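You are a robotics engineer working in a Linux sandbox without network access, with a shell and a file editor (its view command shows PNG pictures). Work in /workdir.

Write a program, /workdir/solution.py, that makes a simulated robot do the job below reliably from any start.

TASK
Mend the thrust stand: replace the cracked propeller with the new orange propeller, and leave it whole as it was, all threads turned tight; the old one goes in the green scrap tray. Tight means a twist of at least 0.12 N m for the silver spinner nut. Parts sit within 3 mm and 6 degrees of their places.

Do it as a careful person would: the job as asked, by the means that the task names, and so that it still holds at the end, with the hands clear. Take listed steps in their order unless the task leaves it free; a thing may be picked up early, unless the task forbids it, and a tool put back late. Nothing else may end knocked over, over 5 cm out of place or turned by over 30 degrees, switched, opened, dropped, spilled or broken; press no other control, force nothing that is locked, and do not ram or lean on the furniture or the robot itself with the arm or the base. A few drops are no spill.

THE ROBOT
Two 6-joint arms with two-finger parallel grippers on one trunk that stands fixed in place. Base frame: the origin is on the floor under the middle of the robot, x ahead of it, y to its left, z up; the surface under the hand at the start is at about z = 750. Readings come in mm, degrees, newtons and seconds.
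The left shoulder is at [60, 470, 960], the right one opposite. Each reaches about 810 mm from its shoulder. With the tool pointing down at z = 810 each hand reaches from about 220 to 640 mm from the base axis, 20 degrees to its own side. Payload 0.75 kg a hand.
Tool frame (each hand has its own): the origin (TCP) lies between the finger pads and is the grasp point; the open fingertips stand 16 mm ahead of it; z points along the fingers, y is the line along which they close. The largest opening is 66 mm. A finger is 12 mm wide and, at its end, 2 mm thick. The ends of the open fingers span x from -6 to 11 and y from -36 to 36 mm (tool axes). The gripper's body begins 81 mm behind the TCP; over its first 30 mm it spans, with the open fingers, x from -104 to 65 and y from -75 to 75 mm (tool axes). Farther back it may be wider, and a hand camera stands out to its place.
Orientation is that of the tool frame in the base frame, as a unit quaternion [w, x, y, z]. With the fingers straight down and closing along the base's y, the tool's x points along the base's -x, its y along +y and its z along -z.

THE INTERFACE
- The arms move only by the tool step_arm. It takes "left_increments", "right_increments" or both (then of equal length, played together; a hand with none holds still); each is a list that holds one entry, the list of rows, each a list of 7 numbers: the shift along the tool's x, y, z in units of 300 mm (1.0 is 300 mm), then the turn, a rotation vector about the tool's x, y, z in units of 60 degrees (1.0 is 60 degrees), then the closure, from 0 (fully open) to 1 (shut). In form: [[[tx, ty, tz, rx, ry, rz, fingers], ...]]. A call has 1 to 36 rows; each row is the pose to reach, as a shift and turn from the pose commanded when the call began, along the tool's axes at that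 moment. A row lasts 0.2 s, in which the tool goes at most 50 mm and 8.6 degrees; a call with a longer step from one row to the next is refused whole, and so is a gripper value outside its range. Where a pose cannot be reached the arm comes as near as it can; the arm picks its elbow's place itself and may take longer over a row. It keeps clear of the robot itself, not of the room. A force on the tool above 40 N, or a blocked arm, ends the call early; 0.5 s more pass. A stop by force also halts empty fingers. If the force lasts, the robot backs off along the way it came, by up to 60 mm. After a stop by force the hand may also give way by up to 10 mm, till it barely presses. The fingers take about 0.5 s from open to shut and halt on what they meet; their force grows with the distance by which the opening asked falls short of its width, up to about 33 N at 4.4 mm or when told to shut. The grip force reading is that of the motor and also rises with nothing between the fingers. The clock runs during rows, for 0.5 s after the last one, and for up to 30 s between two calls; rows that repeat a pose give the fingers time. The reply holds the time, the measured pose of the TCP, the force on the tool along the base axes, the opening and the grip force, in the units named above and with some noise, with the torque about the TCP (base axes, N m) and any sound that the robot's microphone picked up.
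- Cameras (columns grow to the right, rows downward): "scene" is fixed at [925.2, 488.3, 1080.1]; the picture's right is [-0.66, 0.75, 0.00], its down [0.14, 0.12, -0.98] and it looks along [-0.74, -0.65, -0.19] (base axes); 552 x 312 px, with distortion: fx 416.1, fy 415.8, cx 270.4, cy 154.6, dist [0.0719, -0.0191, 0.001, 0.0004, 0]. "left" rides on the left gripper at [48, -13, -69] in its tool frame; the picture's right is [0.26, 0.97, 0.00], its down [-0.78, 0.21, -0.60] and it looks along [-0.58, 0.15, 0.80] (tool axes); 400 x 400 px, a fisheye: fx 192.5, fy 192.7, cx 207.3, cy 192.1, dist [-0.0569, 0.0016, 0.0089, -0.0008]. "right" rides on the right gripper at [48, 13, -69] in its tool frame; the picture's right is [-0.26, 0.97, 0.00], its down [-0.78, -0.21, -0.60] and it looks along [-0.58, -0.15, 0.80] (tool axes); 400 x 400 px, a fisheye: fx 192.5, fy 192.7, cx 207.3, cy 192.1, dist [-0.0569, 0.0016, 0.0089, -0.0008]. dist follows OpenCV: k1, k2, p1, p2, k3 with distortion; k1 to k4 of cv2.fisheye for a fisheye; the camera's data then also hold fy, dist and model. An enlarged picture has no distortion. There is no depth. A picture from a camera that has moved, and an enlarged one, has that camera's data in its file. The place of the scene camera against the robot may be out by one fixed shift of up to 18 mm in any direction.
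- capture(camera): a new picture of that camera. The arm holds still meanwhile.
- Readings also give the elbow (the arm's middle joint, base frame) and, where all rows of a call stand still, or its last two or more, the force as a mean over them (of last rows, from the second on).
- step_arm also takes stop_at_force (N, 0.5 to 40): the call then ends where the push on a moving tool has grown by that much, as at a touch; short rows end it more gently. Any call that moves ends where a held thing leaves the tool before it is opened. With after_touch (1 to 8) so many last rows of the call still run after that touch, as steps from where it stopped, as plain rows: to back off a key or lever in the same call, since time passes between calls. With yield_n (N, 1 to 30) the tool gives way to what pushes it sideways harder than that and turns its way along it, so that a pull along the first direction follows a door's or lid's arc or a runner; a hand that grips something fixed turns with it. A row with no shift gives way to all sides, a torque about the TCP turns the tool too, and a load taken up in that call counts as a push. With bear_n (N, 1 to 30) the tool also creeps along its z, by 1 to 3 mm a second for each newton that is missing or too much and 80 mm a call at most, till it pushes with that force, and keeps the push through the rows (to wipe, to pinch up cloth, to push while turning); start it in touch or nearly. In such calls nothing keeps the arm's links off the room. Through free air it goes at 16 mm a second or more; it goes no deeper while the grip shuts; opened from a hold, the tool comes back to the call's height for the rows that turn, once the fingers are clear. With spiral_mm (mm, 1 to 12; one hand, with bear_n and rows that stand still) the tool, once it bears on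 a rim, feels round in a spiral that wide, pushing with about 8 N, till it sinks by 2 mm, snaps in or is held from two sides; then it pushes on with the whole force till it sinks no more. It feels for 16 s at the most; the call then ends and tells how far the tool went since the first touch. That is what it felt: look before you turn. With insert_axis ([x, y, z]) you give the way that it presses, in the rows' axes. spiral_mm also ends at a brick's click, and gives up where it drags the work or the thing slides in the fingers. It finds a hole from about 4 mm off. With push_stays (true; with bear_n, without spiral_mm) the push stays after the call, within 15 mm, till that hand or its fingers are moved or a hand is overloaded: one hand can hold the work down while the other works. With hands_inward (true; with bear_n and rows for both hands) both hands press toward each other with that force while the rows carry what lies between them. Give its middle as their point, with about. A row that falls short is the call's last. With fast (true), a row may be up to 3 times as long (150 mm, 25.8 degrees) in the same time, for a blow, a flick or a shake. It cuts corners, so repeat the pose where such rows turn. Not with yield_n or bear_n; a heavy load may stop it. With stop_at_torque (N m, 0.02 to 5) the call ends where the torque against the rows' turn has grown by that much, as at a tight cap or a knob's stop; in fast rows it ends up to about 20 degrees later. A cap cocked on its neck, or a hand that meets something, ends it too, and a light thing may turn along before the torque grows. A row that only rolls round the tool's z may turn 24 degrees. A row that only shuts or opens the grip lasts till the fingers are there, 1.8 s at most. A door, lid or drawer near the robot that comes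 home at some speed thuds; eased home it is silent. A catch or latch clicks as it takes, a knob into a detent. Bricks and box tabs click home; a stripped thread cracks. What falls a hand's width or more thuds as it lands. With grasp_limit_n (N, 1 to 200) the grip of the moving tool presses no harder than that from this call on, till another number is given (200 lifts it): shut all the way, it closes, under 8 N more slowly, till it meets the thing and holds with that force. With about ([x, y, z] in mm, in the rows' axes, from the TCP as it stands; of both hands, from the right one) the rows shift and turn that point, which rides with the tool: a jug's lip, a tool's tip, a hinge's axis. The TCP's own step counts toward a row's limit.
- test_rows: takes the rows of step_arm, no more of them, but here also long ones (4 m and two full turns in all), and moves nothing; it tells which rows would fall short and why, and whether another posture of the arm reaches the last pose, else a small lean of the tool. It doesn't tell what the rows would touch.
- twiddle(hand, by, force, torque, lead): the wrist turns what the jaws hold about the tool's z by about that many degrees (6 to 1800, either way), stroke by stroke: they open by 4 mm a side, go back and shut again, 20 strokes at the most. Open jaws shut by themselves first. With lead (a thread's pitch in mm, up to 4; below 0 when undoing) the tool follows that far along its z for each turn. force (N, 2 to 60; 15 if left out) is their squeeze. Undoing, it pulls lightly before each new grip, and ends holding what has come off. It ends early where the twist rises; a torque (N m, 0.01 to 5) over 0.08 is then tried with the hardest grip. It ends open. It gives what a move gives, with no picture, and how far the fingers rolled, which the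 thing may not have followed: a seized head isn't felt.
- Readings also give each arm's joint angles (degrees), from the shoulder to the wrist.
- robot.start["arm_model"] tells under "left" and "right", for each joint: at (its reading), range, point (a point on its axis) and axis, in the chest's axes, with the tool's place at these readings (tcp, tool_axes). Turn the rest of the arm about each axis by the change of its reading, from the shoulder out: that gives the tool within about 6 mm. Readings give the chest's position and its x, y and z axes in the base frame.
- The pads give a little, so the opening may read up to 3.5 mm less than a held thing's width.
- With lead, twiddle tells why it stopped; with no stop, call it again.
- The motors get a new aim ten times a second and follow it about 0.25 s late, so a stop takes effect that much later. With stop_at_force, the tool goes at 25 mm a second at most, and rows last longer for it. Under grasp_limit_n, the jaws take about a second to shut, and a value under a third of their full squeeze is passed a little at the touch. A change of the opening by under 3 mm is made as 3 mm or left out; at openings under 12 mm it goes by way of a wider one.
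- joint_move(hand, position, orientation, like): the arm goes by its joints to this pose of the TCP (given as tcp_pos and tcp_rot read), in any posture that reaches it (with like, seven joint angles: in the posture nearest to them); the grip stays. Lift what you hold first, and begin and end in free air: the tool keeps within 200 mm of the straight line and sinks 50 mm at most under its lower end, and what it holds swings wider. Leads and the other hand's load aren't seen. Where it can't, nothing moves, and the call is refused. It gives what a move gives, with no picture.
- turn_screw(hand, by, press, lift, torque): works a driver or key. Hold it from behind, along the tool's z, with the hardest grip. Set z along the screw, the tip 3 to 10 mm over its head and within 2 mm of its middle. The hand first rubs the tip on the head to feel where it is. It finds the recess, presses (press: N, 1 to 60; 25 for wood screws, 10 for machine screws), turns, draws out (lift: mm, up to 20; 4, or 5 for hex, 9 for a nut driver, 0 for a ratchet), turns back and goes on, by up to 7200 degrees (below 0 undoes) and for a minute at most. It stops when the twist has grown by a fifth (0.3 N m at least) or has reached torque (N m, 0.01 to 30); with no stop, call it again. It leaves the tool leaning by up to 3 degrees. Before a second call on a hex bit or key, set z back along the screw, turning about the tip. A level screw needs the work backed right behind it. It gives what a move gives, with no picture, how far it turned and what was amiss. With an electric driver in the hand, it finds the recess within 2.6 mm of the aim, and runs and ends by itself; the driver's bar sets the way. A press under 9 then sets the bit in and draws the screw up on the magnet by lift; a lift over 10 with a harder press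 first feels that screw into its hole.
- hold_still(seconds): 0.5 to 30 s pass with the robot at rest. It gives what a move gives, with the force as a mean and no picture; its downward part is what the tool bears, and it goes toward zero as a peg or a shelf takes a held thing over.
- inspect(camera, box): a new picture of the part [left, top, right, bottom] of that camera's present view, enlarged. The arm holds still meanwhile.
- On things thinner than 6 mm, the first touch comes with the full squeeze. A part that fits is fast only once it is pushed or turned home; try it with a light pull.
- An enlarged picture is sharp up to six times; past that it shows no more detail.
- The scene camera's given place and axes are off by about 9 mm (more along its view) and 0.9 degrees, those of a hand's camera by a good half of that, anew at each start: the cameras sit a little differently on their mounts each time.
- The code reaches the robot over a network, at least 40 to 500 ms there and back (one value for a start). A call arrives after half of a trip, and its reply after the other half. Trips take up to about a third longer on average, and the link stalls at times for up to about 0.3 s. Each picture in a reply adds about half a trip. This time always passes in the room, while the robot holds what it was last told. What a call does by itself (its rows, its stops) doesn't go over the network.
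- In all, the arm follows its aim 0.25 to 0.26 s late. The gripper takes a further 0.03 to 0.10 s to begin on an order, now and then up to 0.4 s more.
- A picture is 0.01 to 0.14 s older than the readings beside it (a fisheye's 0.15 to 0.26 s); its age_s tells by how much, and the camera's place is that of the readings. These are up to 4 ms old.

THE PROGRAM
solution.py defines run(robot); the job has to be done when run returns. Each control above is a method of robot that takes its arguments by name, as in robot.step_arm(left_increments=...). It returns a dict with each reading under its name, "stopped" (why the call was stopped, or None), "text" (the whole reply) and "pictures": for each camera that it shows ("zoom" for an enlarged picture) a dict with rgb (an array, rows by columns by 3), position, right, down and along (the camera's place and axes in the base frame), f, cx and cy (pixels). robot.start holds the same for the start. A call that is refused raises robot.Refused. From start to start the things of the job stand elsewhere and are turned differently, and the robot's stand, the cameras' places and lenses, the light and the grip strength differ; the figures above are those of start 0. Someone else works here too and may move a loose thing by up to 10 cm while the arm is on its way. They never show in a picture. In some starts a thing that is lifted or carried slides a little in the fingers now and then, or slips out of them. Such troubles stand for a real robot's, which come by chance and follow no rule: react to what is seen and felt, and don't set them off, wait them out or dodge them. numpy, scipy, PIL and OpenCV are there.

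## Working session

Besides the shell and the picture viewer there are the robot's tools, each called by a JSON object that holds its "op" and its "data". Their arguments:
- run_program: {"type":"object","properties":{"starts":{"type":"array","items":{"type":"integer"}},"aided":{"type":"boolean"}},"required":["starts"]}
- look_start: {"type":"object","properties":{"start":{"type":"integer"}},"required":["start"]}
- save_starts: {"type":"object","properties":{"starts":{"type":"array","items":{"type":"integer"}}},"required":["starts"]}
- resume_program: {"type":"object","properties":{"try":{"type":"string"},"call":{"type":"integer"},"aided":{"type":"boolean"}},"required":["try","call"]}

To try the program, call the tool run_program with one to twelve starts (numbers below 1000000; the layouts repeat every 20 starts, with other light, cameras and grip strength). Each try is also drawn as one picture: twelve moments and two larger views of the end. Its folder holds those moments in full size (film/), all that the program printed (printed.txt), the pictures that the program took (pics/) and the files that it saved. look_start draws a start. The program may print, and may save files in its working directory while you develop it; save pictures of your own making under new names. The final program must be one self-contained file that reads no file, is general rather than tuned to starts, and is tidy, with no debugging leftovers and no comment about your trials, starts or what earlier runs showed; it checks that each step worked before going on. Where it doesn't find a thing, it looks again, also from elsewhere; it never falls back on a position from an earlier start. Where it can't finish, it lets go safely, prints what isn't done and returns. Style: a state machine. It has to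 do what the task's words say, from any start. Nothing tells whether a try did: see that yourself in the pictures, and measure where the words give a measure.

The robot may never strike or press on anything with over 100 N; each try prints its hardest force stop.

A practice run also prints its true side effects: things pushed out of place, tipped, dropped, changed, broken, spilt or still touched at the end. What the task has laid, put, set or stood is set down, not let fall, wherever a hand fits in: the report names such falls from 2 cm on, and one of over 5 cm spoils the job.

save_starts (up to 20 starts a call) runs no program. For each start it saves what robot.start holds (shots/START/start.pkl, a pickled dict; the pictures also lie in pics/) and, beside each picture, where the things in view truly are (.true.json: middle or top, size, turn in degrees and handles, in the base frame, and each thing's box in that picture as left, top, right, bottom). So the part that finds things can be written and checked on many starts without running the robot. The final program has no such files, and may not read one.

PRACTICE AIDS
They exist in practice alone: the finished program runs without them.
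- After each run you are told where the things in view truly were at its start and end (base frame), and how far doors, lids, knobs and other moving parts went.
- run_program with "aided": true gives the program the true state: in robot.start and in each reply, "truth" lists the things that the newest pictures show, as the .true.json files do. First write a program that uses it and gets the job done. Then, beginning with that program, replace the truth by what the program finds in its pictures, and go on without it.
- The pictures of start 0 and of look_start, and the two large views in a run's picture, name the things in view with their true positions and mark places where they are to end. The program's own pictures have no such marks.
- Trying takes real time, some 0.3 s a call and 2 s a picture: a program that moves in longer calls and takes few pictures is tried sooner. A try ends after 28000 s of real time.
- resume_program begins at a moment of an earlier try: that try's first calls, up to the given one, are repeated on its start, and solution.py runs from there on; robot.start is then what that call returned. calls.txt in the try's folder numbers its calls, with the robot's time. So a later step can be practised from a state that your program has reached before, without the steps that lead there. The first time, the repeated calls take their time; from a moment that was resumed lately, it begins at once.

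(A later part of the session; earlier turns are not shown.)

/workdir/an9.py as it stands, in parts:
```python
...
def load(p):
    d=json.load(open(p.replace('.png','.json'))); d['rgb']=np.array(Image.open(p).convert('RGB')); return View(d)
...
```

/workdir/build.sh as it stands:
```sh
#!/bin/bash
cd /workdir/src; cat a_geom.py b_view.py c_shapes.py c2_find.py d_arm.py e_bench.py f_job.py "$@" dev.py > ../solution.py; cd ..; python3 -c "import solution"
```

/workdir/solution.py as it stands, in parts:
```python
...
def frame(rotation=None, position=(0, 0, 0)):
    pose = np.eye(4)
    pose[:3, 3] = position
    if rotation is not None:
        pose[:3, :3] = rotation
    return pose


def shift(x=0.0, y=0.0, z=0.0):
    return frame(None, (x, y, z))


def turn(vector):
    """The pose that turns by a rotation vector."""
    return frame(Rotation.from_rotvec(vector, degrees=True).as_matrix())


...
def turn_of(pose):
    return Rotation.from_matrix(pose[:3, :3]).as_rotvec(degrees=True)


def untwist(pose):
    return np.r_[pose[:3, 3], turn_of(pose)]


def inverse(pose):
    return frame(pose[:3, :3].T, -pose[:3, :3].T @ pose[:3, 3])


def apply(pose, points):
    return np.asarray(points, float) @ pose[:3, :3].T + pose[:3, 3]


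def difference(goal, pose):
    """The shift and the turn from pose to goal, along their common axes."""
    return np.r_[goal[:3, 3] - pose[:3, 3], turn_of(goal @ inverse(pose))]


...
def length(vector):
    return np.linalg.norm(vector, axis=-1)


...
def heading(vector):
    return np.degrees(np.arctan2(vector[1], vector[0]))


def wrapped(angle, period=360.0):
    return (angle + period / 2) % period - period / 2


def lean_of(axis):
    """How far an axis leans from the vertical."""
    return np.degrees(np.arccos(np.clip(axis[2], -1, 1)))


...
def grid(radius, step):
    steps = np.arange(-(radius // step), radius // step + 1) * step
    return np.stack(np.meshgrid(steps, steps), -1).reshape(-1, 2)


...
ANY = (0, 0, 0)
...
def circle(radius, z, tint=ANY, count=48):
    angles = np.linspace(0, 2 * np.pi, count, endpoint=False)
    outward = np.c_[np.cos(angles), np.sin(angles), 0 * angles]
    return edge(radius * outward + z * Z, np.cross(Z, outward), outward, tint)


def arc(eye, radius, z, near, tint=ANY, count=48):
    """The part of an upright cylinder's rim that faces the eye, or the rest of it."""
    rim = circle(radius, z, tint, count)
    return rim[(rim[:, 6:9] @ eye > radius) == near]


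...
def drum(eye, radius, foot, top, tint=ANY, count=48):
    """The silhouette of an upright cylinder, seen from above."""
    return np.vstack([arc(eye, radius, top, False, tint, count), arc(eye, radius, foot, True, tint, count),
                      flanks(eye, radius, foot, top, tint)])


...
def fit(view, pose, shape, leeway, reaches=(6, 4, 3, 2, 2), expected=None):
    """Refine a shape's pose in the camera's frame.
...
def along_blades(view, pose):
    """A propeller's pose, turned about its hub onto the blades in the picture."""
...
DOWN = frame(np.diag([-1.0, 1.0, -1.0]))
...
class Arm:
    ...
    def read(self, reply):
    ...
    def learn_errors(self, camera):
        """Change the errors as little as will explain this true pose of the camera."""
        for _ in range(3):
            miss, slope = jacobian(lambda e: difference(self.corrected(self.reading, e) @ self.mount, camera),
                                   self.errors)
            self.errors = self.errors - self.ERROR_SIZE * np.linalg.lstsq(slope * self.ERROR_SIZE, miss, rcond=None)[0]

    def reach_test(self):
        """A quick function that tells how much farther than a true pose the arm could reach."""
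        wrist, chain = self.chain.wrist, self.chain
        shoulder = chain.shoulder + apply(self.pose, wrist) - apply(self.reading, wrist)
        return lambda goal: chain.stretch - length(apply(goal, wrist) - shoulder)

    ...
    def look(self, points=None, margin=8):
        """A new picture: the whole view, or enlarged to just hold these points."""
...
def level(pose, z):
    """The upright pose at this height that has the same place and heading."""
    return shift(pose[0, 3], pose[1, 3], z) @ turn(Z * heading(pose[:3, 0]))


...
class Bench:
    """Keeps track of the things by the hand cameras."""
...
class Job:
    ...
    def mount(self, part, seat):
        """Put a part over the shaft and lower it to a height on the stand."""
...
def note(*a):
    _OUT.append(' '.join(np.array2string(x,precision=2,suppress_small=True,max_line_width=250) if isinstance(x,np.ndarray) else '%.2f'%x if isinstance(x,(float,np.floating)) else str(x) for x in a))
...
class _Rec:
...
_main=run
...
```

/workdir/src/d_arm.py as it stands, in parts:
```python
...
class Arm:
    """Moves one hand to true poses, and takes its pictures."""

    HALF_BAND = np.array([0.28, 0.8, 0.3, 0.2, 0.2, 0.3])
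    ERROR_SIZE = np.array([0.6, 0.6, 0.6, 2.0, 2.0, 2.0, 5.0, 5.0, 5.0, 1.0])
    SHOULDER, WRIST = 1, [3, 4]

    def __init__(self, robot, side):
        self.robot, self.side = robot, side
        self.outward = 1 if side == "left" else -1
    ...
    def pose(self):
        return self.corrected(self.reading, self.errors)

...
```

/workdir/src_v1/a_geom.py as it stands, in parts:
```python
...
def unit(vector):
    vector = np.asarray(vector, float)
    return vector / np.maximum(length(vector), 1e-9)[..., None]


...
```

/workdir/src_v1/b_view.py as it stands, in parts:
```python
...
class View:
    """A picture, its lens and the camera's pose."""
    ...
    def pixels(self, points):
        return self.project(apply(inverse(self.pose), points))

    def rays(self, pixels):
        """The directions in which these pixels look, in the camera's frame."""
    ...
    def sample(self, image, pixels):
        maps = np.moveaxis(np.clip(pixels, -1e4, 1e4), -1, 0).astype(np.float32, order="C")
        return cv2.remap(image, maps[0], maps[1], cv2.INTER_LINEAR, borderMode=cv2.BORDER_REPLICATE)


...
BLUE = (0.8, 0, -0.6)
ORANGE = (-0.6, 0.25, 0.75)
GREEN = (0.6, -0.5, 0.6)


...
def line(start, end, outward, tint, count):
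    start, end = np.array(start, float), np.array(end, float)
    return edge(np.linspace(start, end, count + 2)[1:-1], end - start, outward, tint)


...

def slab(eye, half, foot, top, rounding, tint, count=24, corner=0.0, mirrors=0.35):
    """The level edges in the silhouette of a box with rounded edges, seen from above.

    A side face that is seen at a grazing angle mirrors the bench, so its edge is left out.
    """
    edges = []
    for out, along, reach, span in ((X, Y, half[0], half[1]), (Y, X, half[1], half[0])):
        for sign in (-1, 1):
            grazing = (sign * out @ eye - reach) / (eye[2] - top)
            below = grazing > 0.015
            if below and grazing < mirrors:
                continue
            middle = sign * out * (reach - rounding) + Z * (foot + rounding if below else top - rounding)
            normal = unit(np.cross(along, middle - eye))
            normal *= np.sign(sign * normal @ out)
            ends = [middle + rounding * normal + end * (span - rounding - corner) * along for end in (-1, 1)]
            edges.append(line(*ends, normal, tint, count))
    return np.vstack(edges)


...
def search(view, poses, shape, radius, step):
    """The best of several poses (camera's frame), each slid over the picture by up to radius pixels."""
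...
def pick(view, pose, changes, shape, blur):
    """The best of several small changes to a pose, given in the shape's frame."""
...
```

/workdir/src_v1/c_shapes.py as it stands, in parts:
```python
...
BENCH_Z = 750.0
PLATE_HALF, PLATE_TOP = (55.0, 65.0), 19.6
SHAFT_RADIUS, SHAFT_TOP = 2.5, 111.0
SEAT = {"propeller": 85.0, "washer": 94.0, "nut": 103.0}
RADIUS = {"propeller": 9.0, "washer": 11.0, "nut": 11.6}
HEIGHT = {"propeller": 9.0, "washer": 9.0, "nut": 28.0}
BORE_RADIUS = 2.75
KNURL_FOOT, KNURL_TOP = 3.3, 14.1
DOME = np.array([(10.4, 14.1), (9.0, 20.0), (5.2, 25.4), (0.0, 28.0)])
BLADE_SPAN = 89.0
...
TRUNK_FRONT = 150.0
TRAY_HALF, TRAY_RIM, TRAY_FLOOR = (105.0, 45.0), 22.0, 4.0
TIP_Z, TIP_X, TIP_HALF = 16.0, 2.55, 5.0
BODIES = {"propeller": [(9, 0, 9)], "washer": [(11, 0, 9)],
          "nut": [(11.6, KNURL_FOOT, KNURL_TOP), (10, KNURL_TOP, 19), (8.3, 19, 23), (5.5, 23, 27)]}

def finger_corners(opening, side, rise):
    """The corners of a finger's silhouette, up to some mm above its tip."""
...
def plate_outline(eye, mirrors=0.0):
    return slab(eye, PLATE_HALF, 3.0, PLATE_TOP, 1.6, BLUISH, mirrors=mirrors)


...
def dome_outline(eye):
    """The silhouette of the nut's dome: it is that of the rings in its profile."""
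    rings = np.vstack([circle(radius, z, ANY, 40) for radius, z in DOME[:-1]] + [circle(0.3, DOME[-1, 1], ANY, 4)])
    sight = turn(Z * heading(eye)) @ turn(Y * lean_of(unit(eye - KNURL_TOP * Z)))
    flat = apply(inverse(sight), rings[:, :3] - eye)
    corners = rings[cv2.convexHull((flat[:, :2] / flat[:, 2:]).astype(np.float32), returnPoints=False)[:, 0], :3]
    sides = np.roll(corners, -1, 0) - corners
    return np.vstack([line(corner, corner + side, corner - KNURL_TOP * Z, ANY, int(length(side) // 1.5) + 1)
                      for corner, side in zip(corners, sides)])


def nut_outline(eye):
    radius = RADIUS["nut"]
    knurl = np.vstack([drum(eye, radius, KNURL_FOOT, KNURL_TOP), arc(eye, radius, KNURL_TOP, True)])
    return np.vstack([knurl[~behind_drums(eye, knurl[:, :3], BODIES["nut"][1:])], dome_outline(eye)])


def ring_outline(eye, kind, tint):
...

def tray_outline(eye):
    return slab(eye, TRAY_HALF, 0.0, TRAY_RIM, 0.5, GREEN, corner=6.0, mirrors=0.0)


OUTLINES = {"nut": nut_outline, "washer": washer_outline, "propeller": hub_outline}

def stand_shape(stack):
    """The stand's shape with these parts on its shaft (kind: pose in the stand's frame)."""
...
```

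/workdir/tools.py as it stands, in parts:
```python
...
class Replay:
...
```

View /workdir/tmp/a.png

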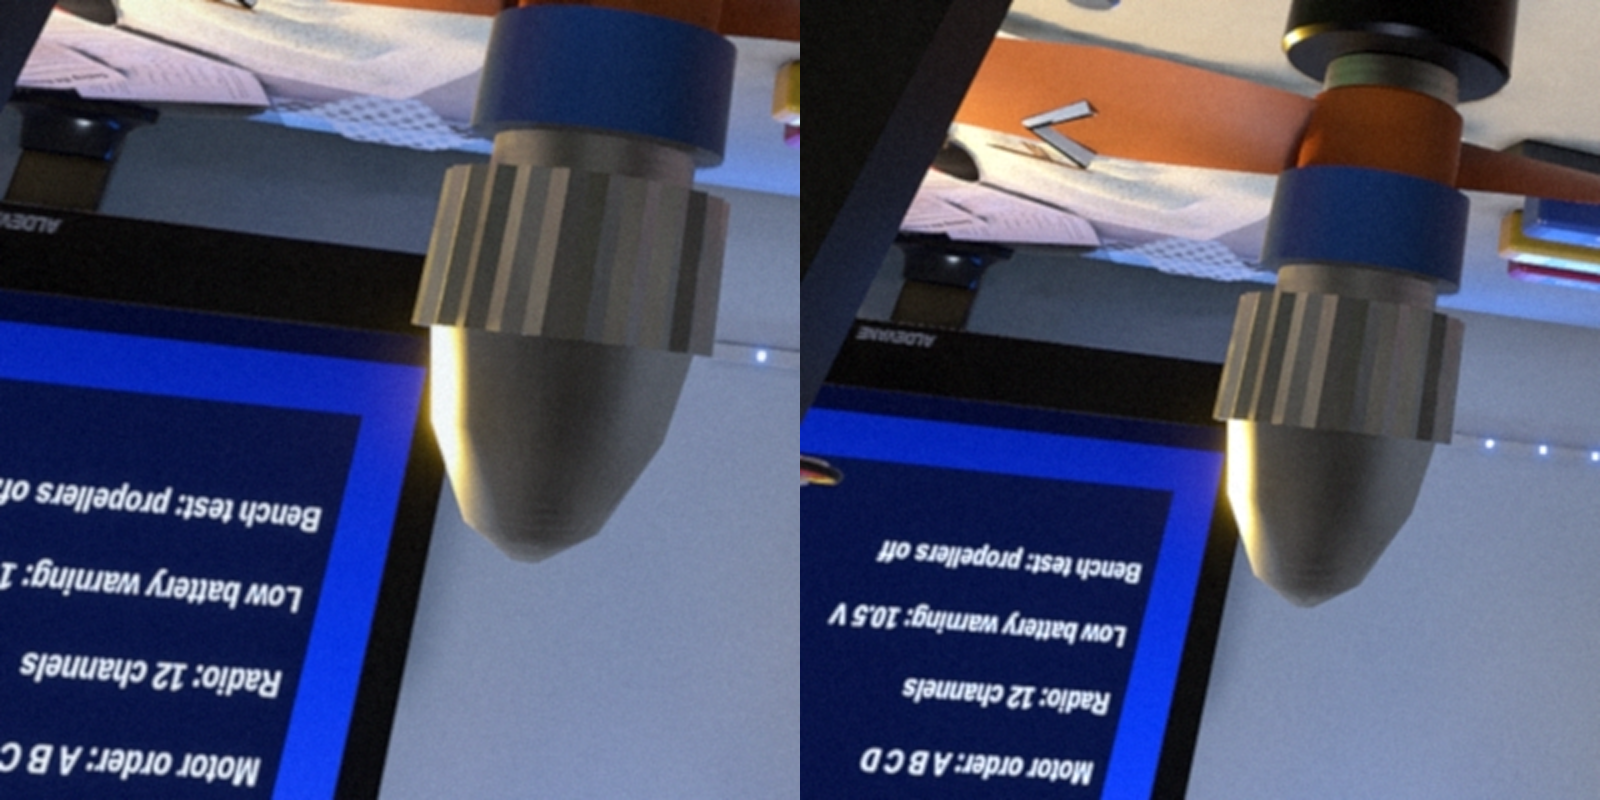

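```bash
cd /workdir && python3 - <<'EOF'
from tools import *
st,calls=pickle.load(open('runs/018_start7/log.pkl','rb'))
v=View(calls[41][2]['pictures']['zoom'])
# plane through the axis, facing the camera; picture's own pose (tilt error of a few degrees)
c=np.array([328.66,23.17,865.])
cam=v.pose[:3,3]
# find axis by pixels: tip (535,563)/2, washer centre approx
tip=v.rays([[535/2,563/2]])@v.pose[:3,:3].T
d=126.
tipp=cam+tip[0]*d/np.hypot(*tip[0][:2])
n=unit(np.r_[tip[0][:2],0]); r=np.cross(Z,n)
best=None
sc=20
for roll in [0]:
    u,w=np.meshgrid(np.arange(-16,16,1/sc),np.arange(3,-42,-1/sc))
    P=tipp+u[...,None]*r+w[...,None]*Z
    im=v.sample(v.rgb,v.pixels(P)); im=np.clip(im*1.7,0,255).astype(np.uint8)
for k in range(-16,16,2):
    cv2.line(im,((k+16)*sc,0),((k+16)*sc,8),(255,255,0)); cv2.putText(im,str(k),((k+16)*sc,20),0,.35,(255,255,0))
for k in range(0,-42,-2):
    cv2.line(im,(0,(3-k)*sc),(8,(3-k)*sc),(255,255,0)); cv2.putText(im,str(k),(10,(3-k)*sc+4),0,.35,(255,255,0))
cv2.imwrite('tmp/a.png',im[...,::-1])
EOF
```

```text
(no output)
```

View /workdir/tmp/a.png

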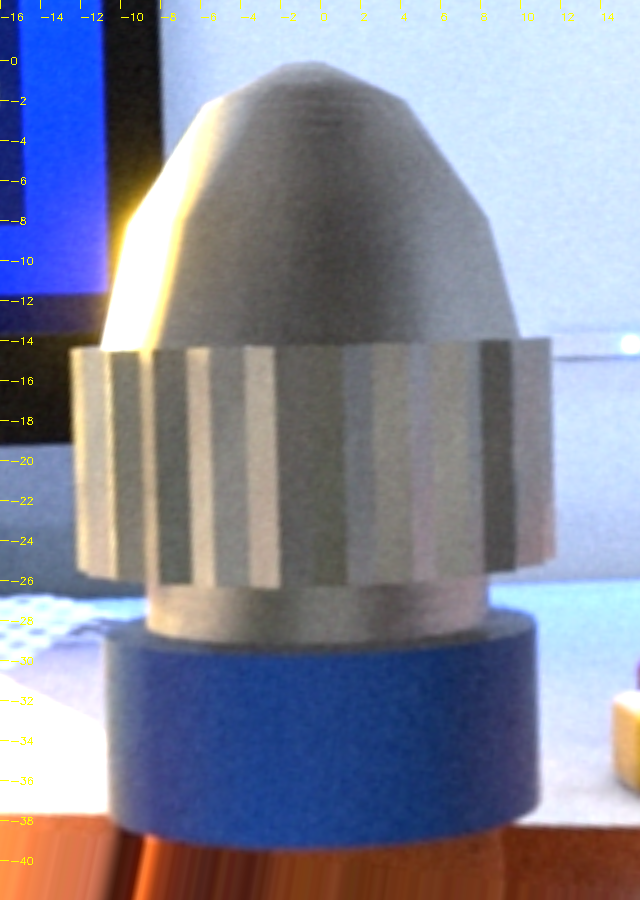

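```bash
cd /workdir && grep "settle\|slide\|MOUNT" runs/014_start7/notes.txt | cut -c1-130 | awk '/MOUNT new/{f=1} f' | sed -n 1,140p
```

```text
MOUNT new propeller (0, 0) depth 5.86 [  0.01  -0.68 105.14  -0.62   0.63 -90.42]
  slide 2.50 4.30 [ 0.49 -1.02] [-3.1  6.4  0.6]
  slide 5.00 4.58 [-0.24 -0.08] [-7.1 12.4  0.8]
  slide 7.50 6.71 [-0.43 -0.19] [ 0.1 -0.5  3.7]
  slide 10.00 8.73 [-0.4  -0.06] [-5.3  8.6  1.2]
  slide 12.50 11.58 [-0.24 -0.19] [ 0.9 -0.2  3.5]
  slide 15.00 14.08 [-0.2  -0.82] [-4.  5.  2.]
  slide 17.50 17.28 [-0.33 -0.09] [ 0.6 -0.8  2.7]
  slide 20.00 18.88 [-0.52 -0.21] [-5.2  8.5  1.3]
  slide 22.50 19.18 [-0.62 -0.21] [ 0.7 -0.2  9.8]
  slide 25.00 19.19 [-0.65 -0.2 ] [ 1.7 -1.9 12.3]
  settle [ 0.64  0.14  0.3  -0.34  0.05  0.13] 0.60 -0.30
  slide 3.00 1.88 [-0.14  0.18] [ 6.3 -4.3 -4.6]
  slide 6.00 2.05 [ 1.54 -1.75] [ 6.  -4.4 -4.3]
  slide 9.00 3.53 [ 3.27 -2.78] [ 2.  -1.6 -4.7]
  slide 12.00 11.30 [-0.77  0.79] [ 1.  -1.1 -4.6]
  slide 15.00 12.98 [ 0.05 -0.13] [ 7.2 -7.4 -3.8]
  settle [-1.46  1.55 -6.36 -0.12 -0.05 -0.16] 1.06 2.36
  settle [-0.54 -0.24 -5.04 -0.55 -0.33 -0.16] 1.03 1.04
  settle [-0.18 -0.15 -5.05 -0.67 -0.53 -0.3 ] 0.98 1.05
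  settle [-0.34  0.6  -5.06 -0.45 -0.39 -0.15] 0.23 1.06
  slide 2.00 1.70 [-0.62  0.1 ] [-1.6  3.6  1.8]
  slide 4.00 2.81 [-0.86  0.6 ] [-2.   2.2  1.8]
  slide 6.00 3.50 [-1.27  0.8 ] [-1.9  2.8  5.3]
  slide 8.00 3.50 [-1.48  1.09] [-4.7  8.3  4.5]
  slide 10.00 3.49 [-1.65  1.29] [-3.1  5.5  6.2]
  slide 12.00 3.69 [-1.75  1.69] [-3.6  4.6  8.4]
MOUNT thrust washer (0, 0) depth -1.50 [  1.67  -1.35 112.5    0.06   0.94 -90.19]
  slide 3.00 3.31 [-0.45  0.6 ] [-1.1  2.9 -4.3]
  slide 6.00 3.90 [-0.27  0.7 ] [  6.1 -11.   -1.6]
  slide 9.00 7.90 [-0.16  0.26] [ 0.9 -1.4 -4.5]
  settle [-1.22 -0.15 -2.74 -0.14  0.08  0.15] 1.13 -1.26
  settle [-1.01  0.18 -2.56 -0.04  0.02  0.15] 0.81 -1.44
  settle [-1.01  0.18 -2.56 -0.04  0.02  0.15] 0.81 -1.44
  settle [ 0.39 -0.09 -2.7  -0.11 -0.34  0.15] 0.83 -1.30
  settle [-0.35  0.21 -2.7  -0.05 -0.24  0.25] 0.24 -1.30
  slide 2.00 2.01 [-0.65  0.5 ] [-3.4  5.4  1.2]
  slide 4.00 2.62 [-0.53  0.36] [-3.5  5.8  1.6]
  slide 6.00 6.31 [ 0.6  -0.41] [-4.7  6.2 -0.1]
  slide 8.00 9.27 [ 0.74 -0.4 ] [-4.3  7.  -0.3]
MOUNT thrust washer (0, 0) depth 6.54 [ -0.41   0.18 104.46  -0.28   1.1  -90.61]
  slide 2.50 1.78 [-0.35  0.34] [ 0.9 -0.6  3. ]
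  slide 5.00 4.78 [-0.47  0.33] [0.4 0.  3.9]
  slide 7.50 7.38 [-0.47  0.52] [ 0.  -1.   2.8]
  slide 10.00 9.69 [-0.56  0.37] [ 1.9 -0.1  3.3]
  slide 12.50 9.98 [-0.69  0.41] [ 3.4 -5.4  5.6]
  slide 15.00 10.09 [-0.75  0.52] [ 2.4 -2.3 13.8]
  settle [ 1.41 -0.88  2.08 -0.31 -0.5   0.46] 0.97 -2.08
  settle [ 0.75 -0.15  2.28 -0.16 -0.34  0.37] 0.51 -2.28
  settle [ 0.98 -0.36  1.78 -0.23 -0.42  0.46] 0.58 -1.78
  settle [ 0.85 -0.15  1.28 -0.16 -0.34  0.46] 0.59 -1.28
  settle [ 0.42  0.17  0.47 -0.07 -0.26  0.46] 0.43 -0.47
  slide 3.00 0.49 [ 0.93 -1.25] [-0.3  0.4 -3.1]
  slide 6.00 2.18 [ 1.97 -2.29] [-0.6  0.5 -4.9]
  slide 9.00 6.79 [ 0.33 -0.71] [  8.  -10.8  -3.4]
  slide 12.00 10.29 [ 0.85 -1.1 ] [ 7.6 -8.8 -3.1]
  slide 15.00 14.27 [-0.31 -0.09] [-1.2  0.9 -4. ]
  settle [-2.48 -1.71 -5.05  0.05 -0.14 -0.48] 3.18 1.05
  settle [-0.86  1.03 -4.63  0.74 -0.55 -0.64] 0.63 0.63
  settle [-0.42  0.19 -4.71  0.58 -0.6  -0.79] 0.46 0.71
  settle [-0.21  0.56 -4.76  0.78 -0.71 -0.89] 0.19 0.76
  slide 2.00 0.86 [0.26 0.87] [-0.6  2.   0.6]
  slide 4.00 2.55 [0.38 0.96] [-1.   1.7  1.7]
  slide 6.00 3.25 [0.37 1.45] [-1.5  1.3  3.5]
  slide 8.00 3.22 [0.17 1.79] [-1.8  3.1  4.2]
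  slide 10.00 3.22 [0.17 1.79] [-1.8  5.4  5.5]
  slide 12.00 3.32 [0.07 1.88] [-1.3  3.9  8.4]
MOUNT spinner nut (0, 0) depth -1.49 [  0.08  -2.89 112.49  -1.69   0.15 -59.33]
  slide 3.00 4.01 [-0.22  0.26] [ 1.5 -2.1 -4.3]
  slide 6.00 5.00 [ 0.56 -0.38] [-2.8  4.8 -2.7]
  settle [-0.77 -2.02 -5.15 -0.11 -0.17 -0.29] 2.75 1.15
  settle [-1.43  0.97 -5.14  0.68  0.04 -0.3 ] 1.07 1.14
  settle [ 0.42  0.53 -5.22  0.64 -0.48 -0.45] 0.86 1.22
  settle [-0.55  0.94 -5.21  0.76 -0.28 -0.36] 0.26 1.21
  slide 2.00 0.23 [0.24 1.51] [-2.7  1.5  1.5]
  slide 4.00 2.35 [-0.06  1.66] [-2.1  3.3  0.5]
  slide 6.00 2.97 [0.4  1.11] [-2.   5.5  3.9]
  slide 8.00 2.95 [0.07 1.55] [-3.1  3.7  4.9]
  slide 10.00 3.02 [0.07 1.59] [-3.1  4.2  4.9]
  slide 12.00 3.02 [-0.03  1.69] [-2.4  3.7  7.5]
  slide 14.00 3.11 [-0.07  1.78] [-6.   8.5  9.8]
MOUNT spinner nut (0, 0) depth -2.23 [  0.32  -3.16 113.23  -1.32   0.03 -59.98]
  slide 3.00 3.83 [-0.56  0.6 ] [ 0.5 -2.4 -3.5]
  slide 6.00 5.30 [ 0.56 -0.38] [-2.9  6.1 -1.8]
  settle [ 0.38 -0.52 -4.85  0.02 -0.08 -0.08] 1.43 0.85
  settle [-0.29  2.33 -4.92  0.7   0.18 -0.09] 1.65 0.92
  settle [-1.09  0.9  -5.12  0.31  0.41 -0.09] 0.73 1.12
  settle [-0.32 -0.21 -5.23  0.19  0.21 -0.09] 0.94 1.23
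  settle [-0.65  2.01 -5.09  0.72  0.43 -0.11] 1.33 1.09
  settle [-0.42  1.6  -5.09  0.66  0.33 -0.1 ] 0.89 1.09
  settle [ 0.02  1.1  -4.8   0.6   0.24 -0.1 ] 0.58 0.80
  settle [ 0.12  0.9  -4.8   0.6   0.24 -0.11] 0.55 0.80
  settle [ 0.15  0.8  -4.8   0.54  0.14 -0.1 ] 0.55 0.80
  settle [ 0.15  0.7  -4.9   0.54  0.14 -0.1 ] 0.54 0.90
  settle [ 0.15  0.7  -5.    0.54  0.14 -0.1 ] 0.55 1.00
  settle [-1.16  0.97 -5.06  0.62  0.49 -0.11] 0.82 1.06
  settle [-0.69  0.53 -4.95  0.4   0.35 -0.1 ] 0.34 0.95
  slide 2.00 0.02 [-0.31  0.06] [ 0.5 -1.2  1.4]
  slide 4.00 3.09 [-0.28 -1.46] [-3.7  6.   1.7]
  slide 6.00 3.09 [-0.48 -1.16] [ 0.8 -2.1  5.4]
  slide 8.00 3.10 [-0.45 -1.1 ] [-4.7  8.1  3.4]
  slide 10.00 3.13 [-0.45 -1.14] [-2.6  5.5  5.3]
  slide 12.00 3.15 [-0.42 -1.18] [-4.8  8.2  7.8]
  slide 14.00 3.12 [-0.42 -1.14] [-2.5  4.1  8. ]
  slide 16.00 3.12 [-0.52 -0.94] [-2.2  4.2 11.5]
MOUNT spinner nut (0.8, 0) depth -1.92 [  1.62   1.22 112.92   0.66   0.21 -60.57]
  slide 3.00 4.60 [-0.06  0.22] [ 3.3 -3.8 -3.4]
  settle [-0.71 -0.63 -5.06 -0.13 -0.01  0.06] 1.37 1.06
  settle [-0.98  0.31 -4.98  0.08  0.14  0.12] 0.70 0.98
  settle [-0.98  0.31 -5.08  0.08  0.14  0.12] 0.70 1.08
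  settle [-0.87  0.41 -5.08  0.08  0.14  0.12] 0.56 1.08
  settle [-0.87  0.41 -5.18  0.08  0.14  0.12] 0.56 1.18
  settle [-0.77  0.41 -5.28  0.08  0.14  0.12] 0.48 1.28
  settle [-0.77  0.51 -5.28  0.08  0.14  0.12] 0.43 1.28
  settle [-0.67  0.51 -5.38  0.08  0.14  0.12] 0.34 1.38
  slide 2.00 0.11 [-0.34  0.1 ] [ 1.4 -0.1  0.9]
  slide 4.00 4.12 [ 0.62 -1.2 ] [-1.6  3.6  1.5]
  slide 6.00 4.31 [ 1.06 -1.21] [-1.2  2.6  1.6]
  slide 8.00 6.32 [ 0.49 -1.96] [-3.1  7.6  1.4]
  slide 10.00 6.32 [ 0.39 -1.86] [-0.9  1.7  4.1]
  slide 12.00 6.32 [ 0.39 -1.86] [-4.5  8.4  4.8]
  slide 14.00 6.42 [ 0.39 -1.86] [0.4 0.9 8.7]
MOUNT spinner nut (-0.8, 0) depth 1.04 [ -0.79   1.49 109.96   0.33   0.8  -60.44]
  slide 3.00 3.91 [0.08 0.16] [ 1.8 -1.8 -3.1]
  slide 6.00 4.09 [ 0.81 -1.12] [-2.5  5.3 -1.9]
  slide 9.00 8.09 [ 0.55 -0.7 ] [ 0.3  0.3 -4.1]
  settle [ 1.03  0.46 -5.41  0.08 -0.12 -0.1 ] 1.51 1.41
  settle [ 0.36  1.74 -5.65  0.39 -0.03  0.06] 1.24 1.65
  settle [ 0.38  0.52 -4.58  0.03  0.04  0.04] 0.76 0.58
  settle [-0.26  0.43 -4.68  0.09  0.14  0.04] 0.26 0.68
  slide 2.00 0.67 [0.4  1.03] [-2.2  2.8  1.1]
  slide 4.00 2.68 [0.88 0.38] [-2.4  5.3  2. ]
  slide 6.00 2.85 [0.91 0.31] [-1.3  1.9  4.3]
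  slide 8.00 5.80 [ 0.9  -0.82] [-4.6  7.8  2.5]
  slide 10.00 5.90 [ 0.9  -0.82] [-0.4  0.9  7.2]
  slide 12.00 5.80 [ 0.9  -0.83] [-4.1  8.   6.4]
  slide 14.00 5.90 [ 0.9  -0.73] [-3.7  7.6  9.7]
MOUNT spinner nut (0, 0.8) depth 1.21 [ -0.94   1.29 109.79   0.19   0.91 -60.22]
  slide 3.00 4.19 [-0.29  0.52] [ 2.9 -4.8 -2.1]
  slide 6.00 6.52 [-0.37  0.37] [ 1.5 -2.8 -3.5]
```

```bash
cd /workdir && rm -rf src_v2 && cp -r src src_v2 && python3 - <<'EOF'
import re
p='src/c_shapes.py'; s=open(p).read()
s=s.replace('''KNURL_FOOT, KNURL_TOP = 3.3, 14.1
DOME = np.array([(10.4, 14.1), (9.0, 20.0), (5.2, 25.4), (0.0, 28.0)])''','''KNURL_FOOT, KNURL_TOP = 3.0, 14.0
DOME = ((10.5, 14.0), (9.0, 20.0), (5.0, 26.0), (0.9, 28.0))''')
s=s.replace('''    rings = np.vstack([circle(radius, z, ANY, 40) for radius, z in DOME[:-1]] + [circle(0.3, DOME[-1, 1], ANY, 4)])''',
'''    rings = np.vstack([circle(radius, z, ANY, 40) for radius, z in DOME])''')
s=s.replace('''def nut_outline(eye):
    radius = RADIUS["nut"]
    knurl = np.vstack([drum(eye, radius, KNURL_FOOT, KNURL_TOP), arc(eye, radius, KNURL_TOP, True)])
''','''def nut_outline(eye):
    """The knurl's ribs show their crests at its sides, and their mean radius between them."""
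    radius = RADIUS["nut"]
    knurl = np.vstack([drum(eye, radius, KNURL_FOOT, KNURL_TOP), arc(eye, radius, KNURL_TOP, True)])
    knurl[:, :2] *= 1 - 0.035 * (unit(knurl[:, :2]) @ unit(eye[:2]))[:, None] ** 2
''')
s=s.replace('"nut": 11.6}','"nut": 11.9}')
s=s.replace('[(11.6, KNURL_FOOT, KNURL_TOP), (10, KNURL_TOP, 19), (8.3, 19, 23), (5.5, 23, 27)]','[(11.9, KNURL_FOOT, KNURL_TOP), (10, KNURL_TOP, 19), (8.5, 19, 23), (6, 23, 27)]')
open(p,'w').write(s)
EOF
./build.sh x6.py && cat > an21.py <<'EOF'
# bias of the nut fit on the shaft, from recorded views (old code replays, new outline refits)
import sys, importlib.util, pickle, numpy as np
from tools import *
def load(run):
    sp=importlib.util.spec_from_file_location('old',f'runs/{run}/solution.py'); O=importlib.util.module_from_spec(sp); sp.loader.exec_module(O); return O
for run in sys.argv[1:]:
    O=load(run); rec=[]
    f0=O.Bench.fit_part
    def fp(self,view,part,pose,radius,leeway):
        r=f0(self,view,part,pose,radius,leeway)
        if part.kind=='nut': rec.append((view,list(view.screens),part.place,pose,self.stand.copy(),r))
        return r
    O.Bench.fit_part=fp
    try: O._main(O._Rec(Replay(run)))
    except Exception as e: print('end',repr(e)[:80])
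    for view,scr,place,pose,stand,r in rec:
        if r is None or length((inverse(stand)@r)[:2,3])>8: continue
        view.screens=scr
        out=[]
        for lee in ((5,5,5,.5,.5,.01),):
            e=inverse(view.pose)@level(r,r[2,3])
            p,sh,c=fit(view,e,nut_outline,lee,(8,6,4,3,3)); q=inverse(stand)@view.pose@p
            out+= [untwist(q)[:5],round(sh,2)]
        eye=apply(inverse(stand),view.pose[:3,3]); d=unit(eye[:2])
        print(place,'old',(inverse(stand)@r)[:3,3],'new',*out,'toward eye %.2f'%(q[:2,3]@d))
EOF
python3 an21.py 018_start7 014_start7
```

```text
end Mishap('the spinner nut is not in the fingers')
stand old [  0.68  -0.64 104.93] new [  0.35  -0.1  104.19  -0.41  -0.14] 0.79 toward eye 0.28
stand old [  1.03  -0.21 105.89] new [  0.47   0.6  105.07  -0.15   0.03] 0.75 toward eye -0.22
stand old [  0.87  -0.5  106.53] new [  0.33   0.3  105.62  -0.17  -0.02] 0.76 toward eye -0.06
stand old [  1.12  -0.65 107.24] new [  0.59   0.14 106.42  -0.14   0.03] 0.77 toward eye 0.23
stand old [  1.08  -0.42 107.91] new [  0.4    0.55 107.01   0.07  -0.06] 0.7 toward eye -0.22
stand old [  1.02  -0.42 108.74] new [  0.63   0.21 107.89  -0.33  -0.18] 0.8 toward eye 0.18
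stand old [  0.62  -0.12 108.99] new [  0.15   0.66 108.09  -0.27  -0.23] 0.78 toward eye -0.46
stand old [  1.23  -0.22 109.1 ] new [  0.74   0.48 108.21  -0.29  -0.16] 0.78 toward eye 0.04
hand old [ -1.18   1.36 109.94] new [ -0.39   0.68 109.16   0.15   0.12] 0.73 toward eye 0.74
hand old [  0.3   -0.65 115.14] new [  0.95  -1.21 114.21  -0.38  -0.06] 0.73 toward eye -1.50
hand old [ -0.69   0.62 108.96] new [ -0.24   0.46 108.61   0.43   0.37] 0.84 toward eye 0.48
hand old [ -0.23   1.26 114.6 ] new [  0.14   0.96 114.15   0.47  -0.18] 0.84 toward eye 0.52
hand old [ -1.18   0.22 114.88] new [ -0.63  -0.23 114.18  -0.19  -0.29] 0.35 toward eye 0.35
end Mishap('the spinner nut does not go over the shaft')
stand old [  0.71   0.07 104.72] new [  0.38   0.45 104.04  -0.26  -0.21] 0.84 toward eye -0.16
stand old [  0.72  -0.42 105.66] new [  0.33   0.14 105.03   0.16   0.08] 0.7 toward eye 0.08
stand old [  0.83  -0.42 106.52] new [  0.4    0.03 105.91   0.07   0.11] 0.7 toward eye 0.20
stand old [  1.02  -0.39 107.24] new [  0.64   0.17 106.53  -0.41  -0.11] 0.82 toward eye 0.23
stand old [  1.11  -0.47 107.9 ] new [  0.52   0.36 107.15   0.17   0.03] 0.7 toward eye -0.00
stand old [  0.99  -0.48 108.56] new [  0.53   0.12 107.87   0.19   0.09] 0.7 toward eye 0.20
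stand old [  1.1   -0.62 108.95] new [  0.6    0.15 108.14  -0.18  -0.01] 0.77 toward eye 0.23
stand old [  0.71  -0.36 109.11] new [  0.1    0.51 108.32  -0.03  -0.04] 0.71 toward eye -0.35
hand old [ -1.13   1.58 110.99] new [ -0.36   0.66 110.05   0.05  -0.27] 0.7 toward eye 0.72
hand old [ -1.79  -3.5  141.11] new [ -0.78  -4.36 140.14  -0.88  -0.04] 0.66 toward eye -2.39
hand old [ -0.54  -2.46 117.62] new [  0.01  -2.92 116.55  -1.12   0.14] 0.63 toward eye -2.02
hand old [ -0.28  -2.63 118.56] new [  0.26  -3.2  117.48  -0.67   0.31] 0.64 toward eye -2.39
hand old [  1.65   1.02 117.56] new [  2.19   0.31 116.48   0.19  -0.09] 0.67 toward eye -1.31
hand old [ -1.56   2.27 117.93] new [ -0.5    1.32 116.95   0.03  -0.41] 0.69 toward eye 1.28
hand old [ -0.74   1.01 116.19] new [  0.31   0.05 115.17  -0.24  -0.46] 0.64 toward eye -0.18
```

```bash
cd /workdir && python3 - <<'EOF'
p='src/c_shapes.py'; s=open(p).read()
s=s.replace('''def tray_outline(eye):
    return slab(eye, TRAY_HALF, 0.0, TRAY_RIM, 0.5, GREEN, corner=6.0, mirrors=0.0)


''','')
open(p,'w').write(s)
p='src/b_view.py'; s=open(p).read()
s=s.replace('ORANGE = (-0.6, 0.25, 0.75)\nGREEN = (0.6, -0.5, 0.6)\n','')
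s=s.replace('tint, count=24, corner=0.0, mirrors=0.35):','tint, mirrors):').replace('(span - rounding - corner)','(span - rounding)').replace('edges.append(line(*ends, normal, tint, count))','edges.append(line(*ends, normal, tint, 24))')
open(p,'w').write(s)
p='src/c_shapes.py'; s=open(p).read()
s=s.replace('BLUISH, mirrors=mirrors)','BLUISH, mirrors)')
open(p,'w').write(s)
EOF
cat > src/e_bench.py <<'EOF'


# ---------------------------------------------------------------- what is where

class Part:
    """A part, its place (stand, peg, bench, tray or hand) and its pose.

    On the stand and in a hand the pose is in their frame, elsewhere in the base frame.
    """

    def __init__(self, name, kind, place, pose):
        self.name, self.kind, self.place, self.pose = name, kind, place, pose


def level(pose, z):
    """The upright pose at this height that has the same place and heading."""
    return shift(pose[0, 3], pose[1, 3], z) @ turn(Z * heading(pose[:3, 0]))


def box_corners(pose, half, top):
    return apply(pose, [(x * half[0], y * half[1], z) for x in (-1, 1) for y in (-1, 1) for z in (0, top)])


def distances(pose):
    """A pose in the camera's frame, and the same somewhat nearer and farther."""
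    return [shift(*pose[:3, 3] * share) @ pose for share in (-0.08, -0.04, 0, 0.04, 0.08)]


def footprint(part):
    return (BLADE_SPAN, 11) if part.kind == "propeller" else (12, 12)


class Bench:
    """Keeps track of the things by the hand cameras."""

    def __init__(self):
        self.stand = self.tray = self.peg = None
        self.nut = Part("spinner nut", "nut", "stand", shift(z=SEAT["nut"]))
        self.washer = Part("thrust washer", "washer", "stand", shift(z=SEAT["washer"]))
        self.old = Part("cracked propeller", "propeller", "stand", None)
        self.new = Part("new propeller", "propeller", "peg", None)
        self.parts = (self.nut, self.washer, self.old, self.new)
        self.cluttered = []

    def pose_of(self, part):
        return self.stand @ part.pose if part.place == "stand" else part.pose

    def obstacles(self, but):
        """The things that a hand has to keep clear of, as boxes (pose, half sizes, height)."""
        boxes = [(self.stand, PLATE_HALF, PLATE_TOP), (self.stand, (20, 50), 82), (self.stand, (12, 12), 135),
                 (shift(z=BENCH_Z), (TRUNK_FRONT, 900), 150)]
        boxes += [(pose, half, top) for place, pose, half, top in (
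            ("tray", self.tray, TRAY_HALF, TRAY_RIM), ("peg", self.peg, (35, 25), 27)) if place != but.place]
        boxes += [(self.pose_of(part), footprint(part), HEIGHT[part.kind]) for part in self.parts
                  if part is not but and part.place != "hand"]
        return boxes + [(shift(*point), (15, 15), 30) for point in self.cluttered]

    def see_stand(self, arm):
        """Fit the stand to a picture. Its tilt and height correct the arm; the rest places the stand."""
        shape = stand_shape({part.kind: part.pose for part in self.parts if part.place == "stand"})
        points = np.vstack([box_corners(self.stand, PLATE_HALF, PLATE_TOP), apply(self.stand, [Z * 130])])
        for roughly in (False, True) if arm.oriented else (True,):
            view = arm.look(points, 25 if roughly else 8)
            expected = inverse(view.pose) @ self.stand
            if roughly:
                poses = [pose @ turn(Z * yaw) for pose in distances(expected) for yaw in (-6, -3, 0, 3, 6)]
                pose = search(view, poses, plate_outline, 60, 3)
                pose = fit(view, pose, plate_outline, (10, 10, 10, 5, 5, 5), (8, 6, 4, 3))[0]
                tilts = [shift(z=PLATE_TOP) @ turn((*tilt, 0)) @ shift(z=-PLATE_TOP) for tilt in grid(4, 0.4)]
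                pose = pick(view, pose, tilts, shape, 1.5)
                pose, share, count = fit(view, pose, shape, (10, 10, 10, 5, 5, 5), (4, 3, 2, 2))
            else:
                pose = search(view, [expected @ turn(Z * yaw) for yaw in (-3, 0, 3)], shape, 24, 2)
                pose, share, count = fit(view, pose, shape, (10, 10, 3, 1, 1, 5), (6, 4, 3, 2, 2))
            seen = view.pose @ pose
            stand = level(seen @ shift(z=SHAFT_TOP), BENCH_Z)
            note("see_stand", arm.side, roughly, share, count, "tilt", turn_of(seen)[:2], "z", seen[2, 3], "moved", difference(stand, self.stand)[[0, 1, 5]])
            if share > 0.6 and count > 50 and lean_of(seen[:3, 2]) < (3 if arm.oriented else 10):
                arm.learn_errors(stand @ inverse(pose))
                self.stand, arm.oriented = stand, True
                return True
        return False

    def fit_part(self, view, part, pose, radius, tilt):
        """A part's pose (base frame), fitted within radius mm of this one; None if it isn't there."""
        expected, shape = inverse(view.pose) @ pose, OUTLINES[part.kind]
        pixels = radius * view.focal[0] / length(expected[:3, 3])
        rough = search(view, distances(expected), shape, max(pixels, 8), max(pixels / 20, 2))
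        fitted, share, count = fit(view, rough, shape, (10, 10, 10, tilt, tilt, 0.01), (8, 6, 4, 3, 3))
        note("fit_part", part.name, part.place, share, count, untwist(inverse(expected) @ fitted))
        return view.pose @ fitted if share > 0.5 and count > 25 else None

    def see_part(self, arm, part, radius):
        """Fit a part that stands near its known place. Off the stand, its height corrects the arm."""
        pose = self.pose_of(part)
        view = arm.look(box_corners(pose, (10 + radius, 10 + radius), HEIGHT[part.kind]), 2)
        seen = self.fit_part(view, part, pose, radius, 0.5)
        if seen is None:
            return None
        if part.kind == "propeller":
            seen = along_blades(arm.look(), seen)
        if part.place != "stand":
            arm.learn_errors(shift(z=pose[2, 3] - seen[2, 3]) @ view.pose)
            part.pose = level(seen, pose[2, 3])
        return seen

    def see_held(self, arm):
        """Fit the part in the fingers; it is expected to lean as it did when they shut on it."""
        part = arm.held
        if not arm.grips(part.kind):
            return False
        expected = arm.pose @ frame(arm.gripped[:3, :3], part.pose[:3, 3])
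        view = arm.look(box_corners(expected, (16, 16), HEIGHT[part.kind]), 2)
        view.screens = view.screens[:1]
        seen = self.fit_part(view, part, expected, 8, 1.5)
        if seen is None:
            return False
        if part.kind == "propeller":
            whole = arm.look()
            whole.screens = whole.screens[:1]
            seen = along_blades(whole, seen)
        part.pose = inverse(arm.pose) @ seen
        note("held", part.pose[:3, 3], "slid", untwist(inverse(arm.gripped) @ part.pose))
        return True


# ---------------------------------------------------------------- how to hold a hand

TRAVEL_Z = BENCH_Z + 150
PART_OPENING = 44.0
LEANS = (0, 5, 10, 15, 20, 25, 30, 35, 40)
HAND = np.array([corner for side in (-1, 1) for rise in (0, 20, 45, 70)
                 for corner in (finger_corners(PART_OPENING, side, rise)[k] for k in (0, 4))]
                + [(x, y, -81) for x in np.linspace(-104, 65, 7) for y in np.linspace(-75, 75, 7)]
                + [(x, y, -52) for x in (30, 70) for y in (-35, 0, 35)])


def pointing(bearing, lean):
    """Fingers down, with the camera's side of the hand toward a bearing and the hand leaning that way."""
    return turn(Z * (bearing - 180)) @ DOWN @ turn(Y * -lean)


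def grasp(kind, bearing, lean=0):
    """The hand's pose in a part's frame when the ends of its fingers hold the part; the nut lies on the roll axis."""
    height, off_axis = (6.0, 0.0) if kind == "nut" else (4.8, TIP_X)
    return shift(z=height + 4 * np.sin(np.radians(lean))) @ pointing(bearing, lean) @ shift(-off_axis, 0, 3 - TIP_Z)


def shoulder_bearing(arm, point):
    return heading(arm.chain.shoulder - point)


def clearance(points, boxes):
    nearest = np.inf
    for pose, half, top in boxes:
        local = apply(inverse(pose), points)
        outside = np.c_[np.abs(local[:, :2]) - half, local[:, 2] - top]
        nearest = min(nearest, length(np.maximum(outside, 0)).min())
    return nearest


def easiest(arm, hands, boxes):
    """The cost and the index of the best of several poses for a hand, by wrist, reach and room."""
    spare, costs = arm.reach_test(), []
    for hand in hands:
        roll = abs(wrapped(heading(hand[:3, 1]) + 90 - shoulder_bearing(arm, hand[:3, 3])))
        reach = spare(shift(z=40) @ hand)
        room = clearance(apply(hand, HAND), boxes) if roll < 100 and reach > 6 else 0
        costs.append(roll / 10 + max(20 - reach, 0) + 2 * max(25 - room, 0) if room > 2 else np.inf)
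    return min(costs), int(np.argmin(costs))


def within_reach(arm, pose):
    """The pose, drawn toward the shoulder as far as the arm needs."""
    spare, toward = arm.reach_test(), turn(Z * shoulder_bearing(arm, pose[:3, 3]))[:3, 0]
    while spare(pose) < 4:
        pose = shift(*toward) @ pose
    return pose


def viewpoint(arm, point, distance):
    """The most upright pose in which the hand's camera is that far over a point, clear of the fingers."""
    spare, bearing = arm.reach_test(), shoulder_bearing(arm, point)
    for lean in LEANS:
        pose = shift(*point) @ pointing(bearing, lean) @ shift(*(-arm.mount[:3, 3] - distance * Z + 0.1 * distance * X))
        if spare(pose) > 10:
            break
    return within_reach(arm, pose)
EOF
python3 - <<'EOF'
import numpy as np, sys
sys.path.insert(0,'/workdir')
import solution as S
for b in (0,40,170):
    for l in (0,30):
        h=S.pointing(b,l); print(b,l,S.heading(h[:3,1])+90, S.heading(h[:3,0]), h[:3,2])
EOF
```

```text
0 0 0.0 7.016709298534876e-15 [ 0.  0. -1.]
0 30 0.0 7.016709298534876e-15 [-5.00000000e-01 -6.12323400e-17 -8.66025404e-01]
40 0 40.00000000000001 40.00000000000001 [ 0.  0. -1.]
40 30 40.00000000000001 40.000000000000014 [-0.38302222 -0.3213938  -0.8660254 ]
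170 0 170.0 170.0 [ 0.  0. -1.]
170 30 170.0 170.0 [ 0.49240388 -0.08682409 -0.8660254 ]
```

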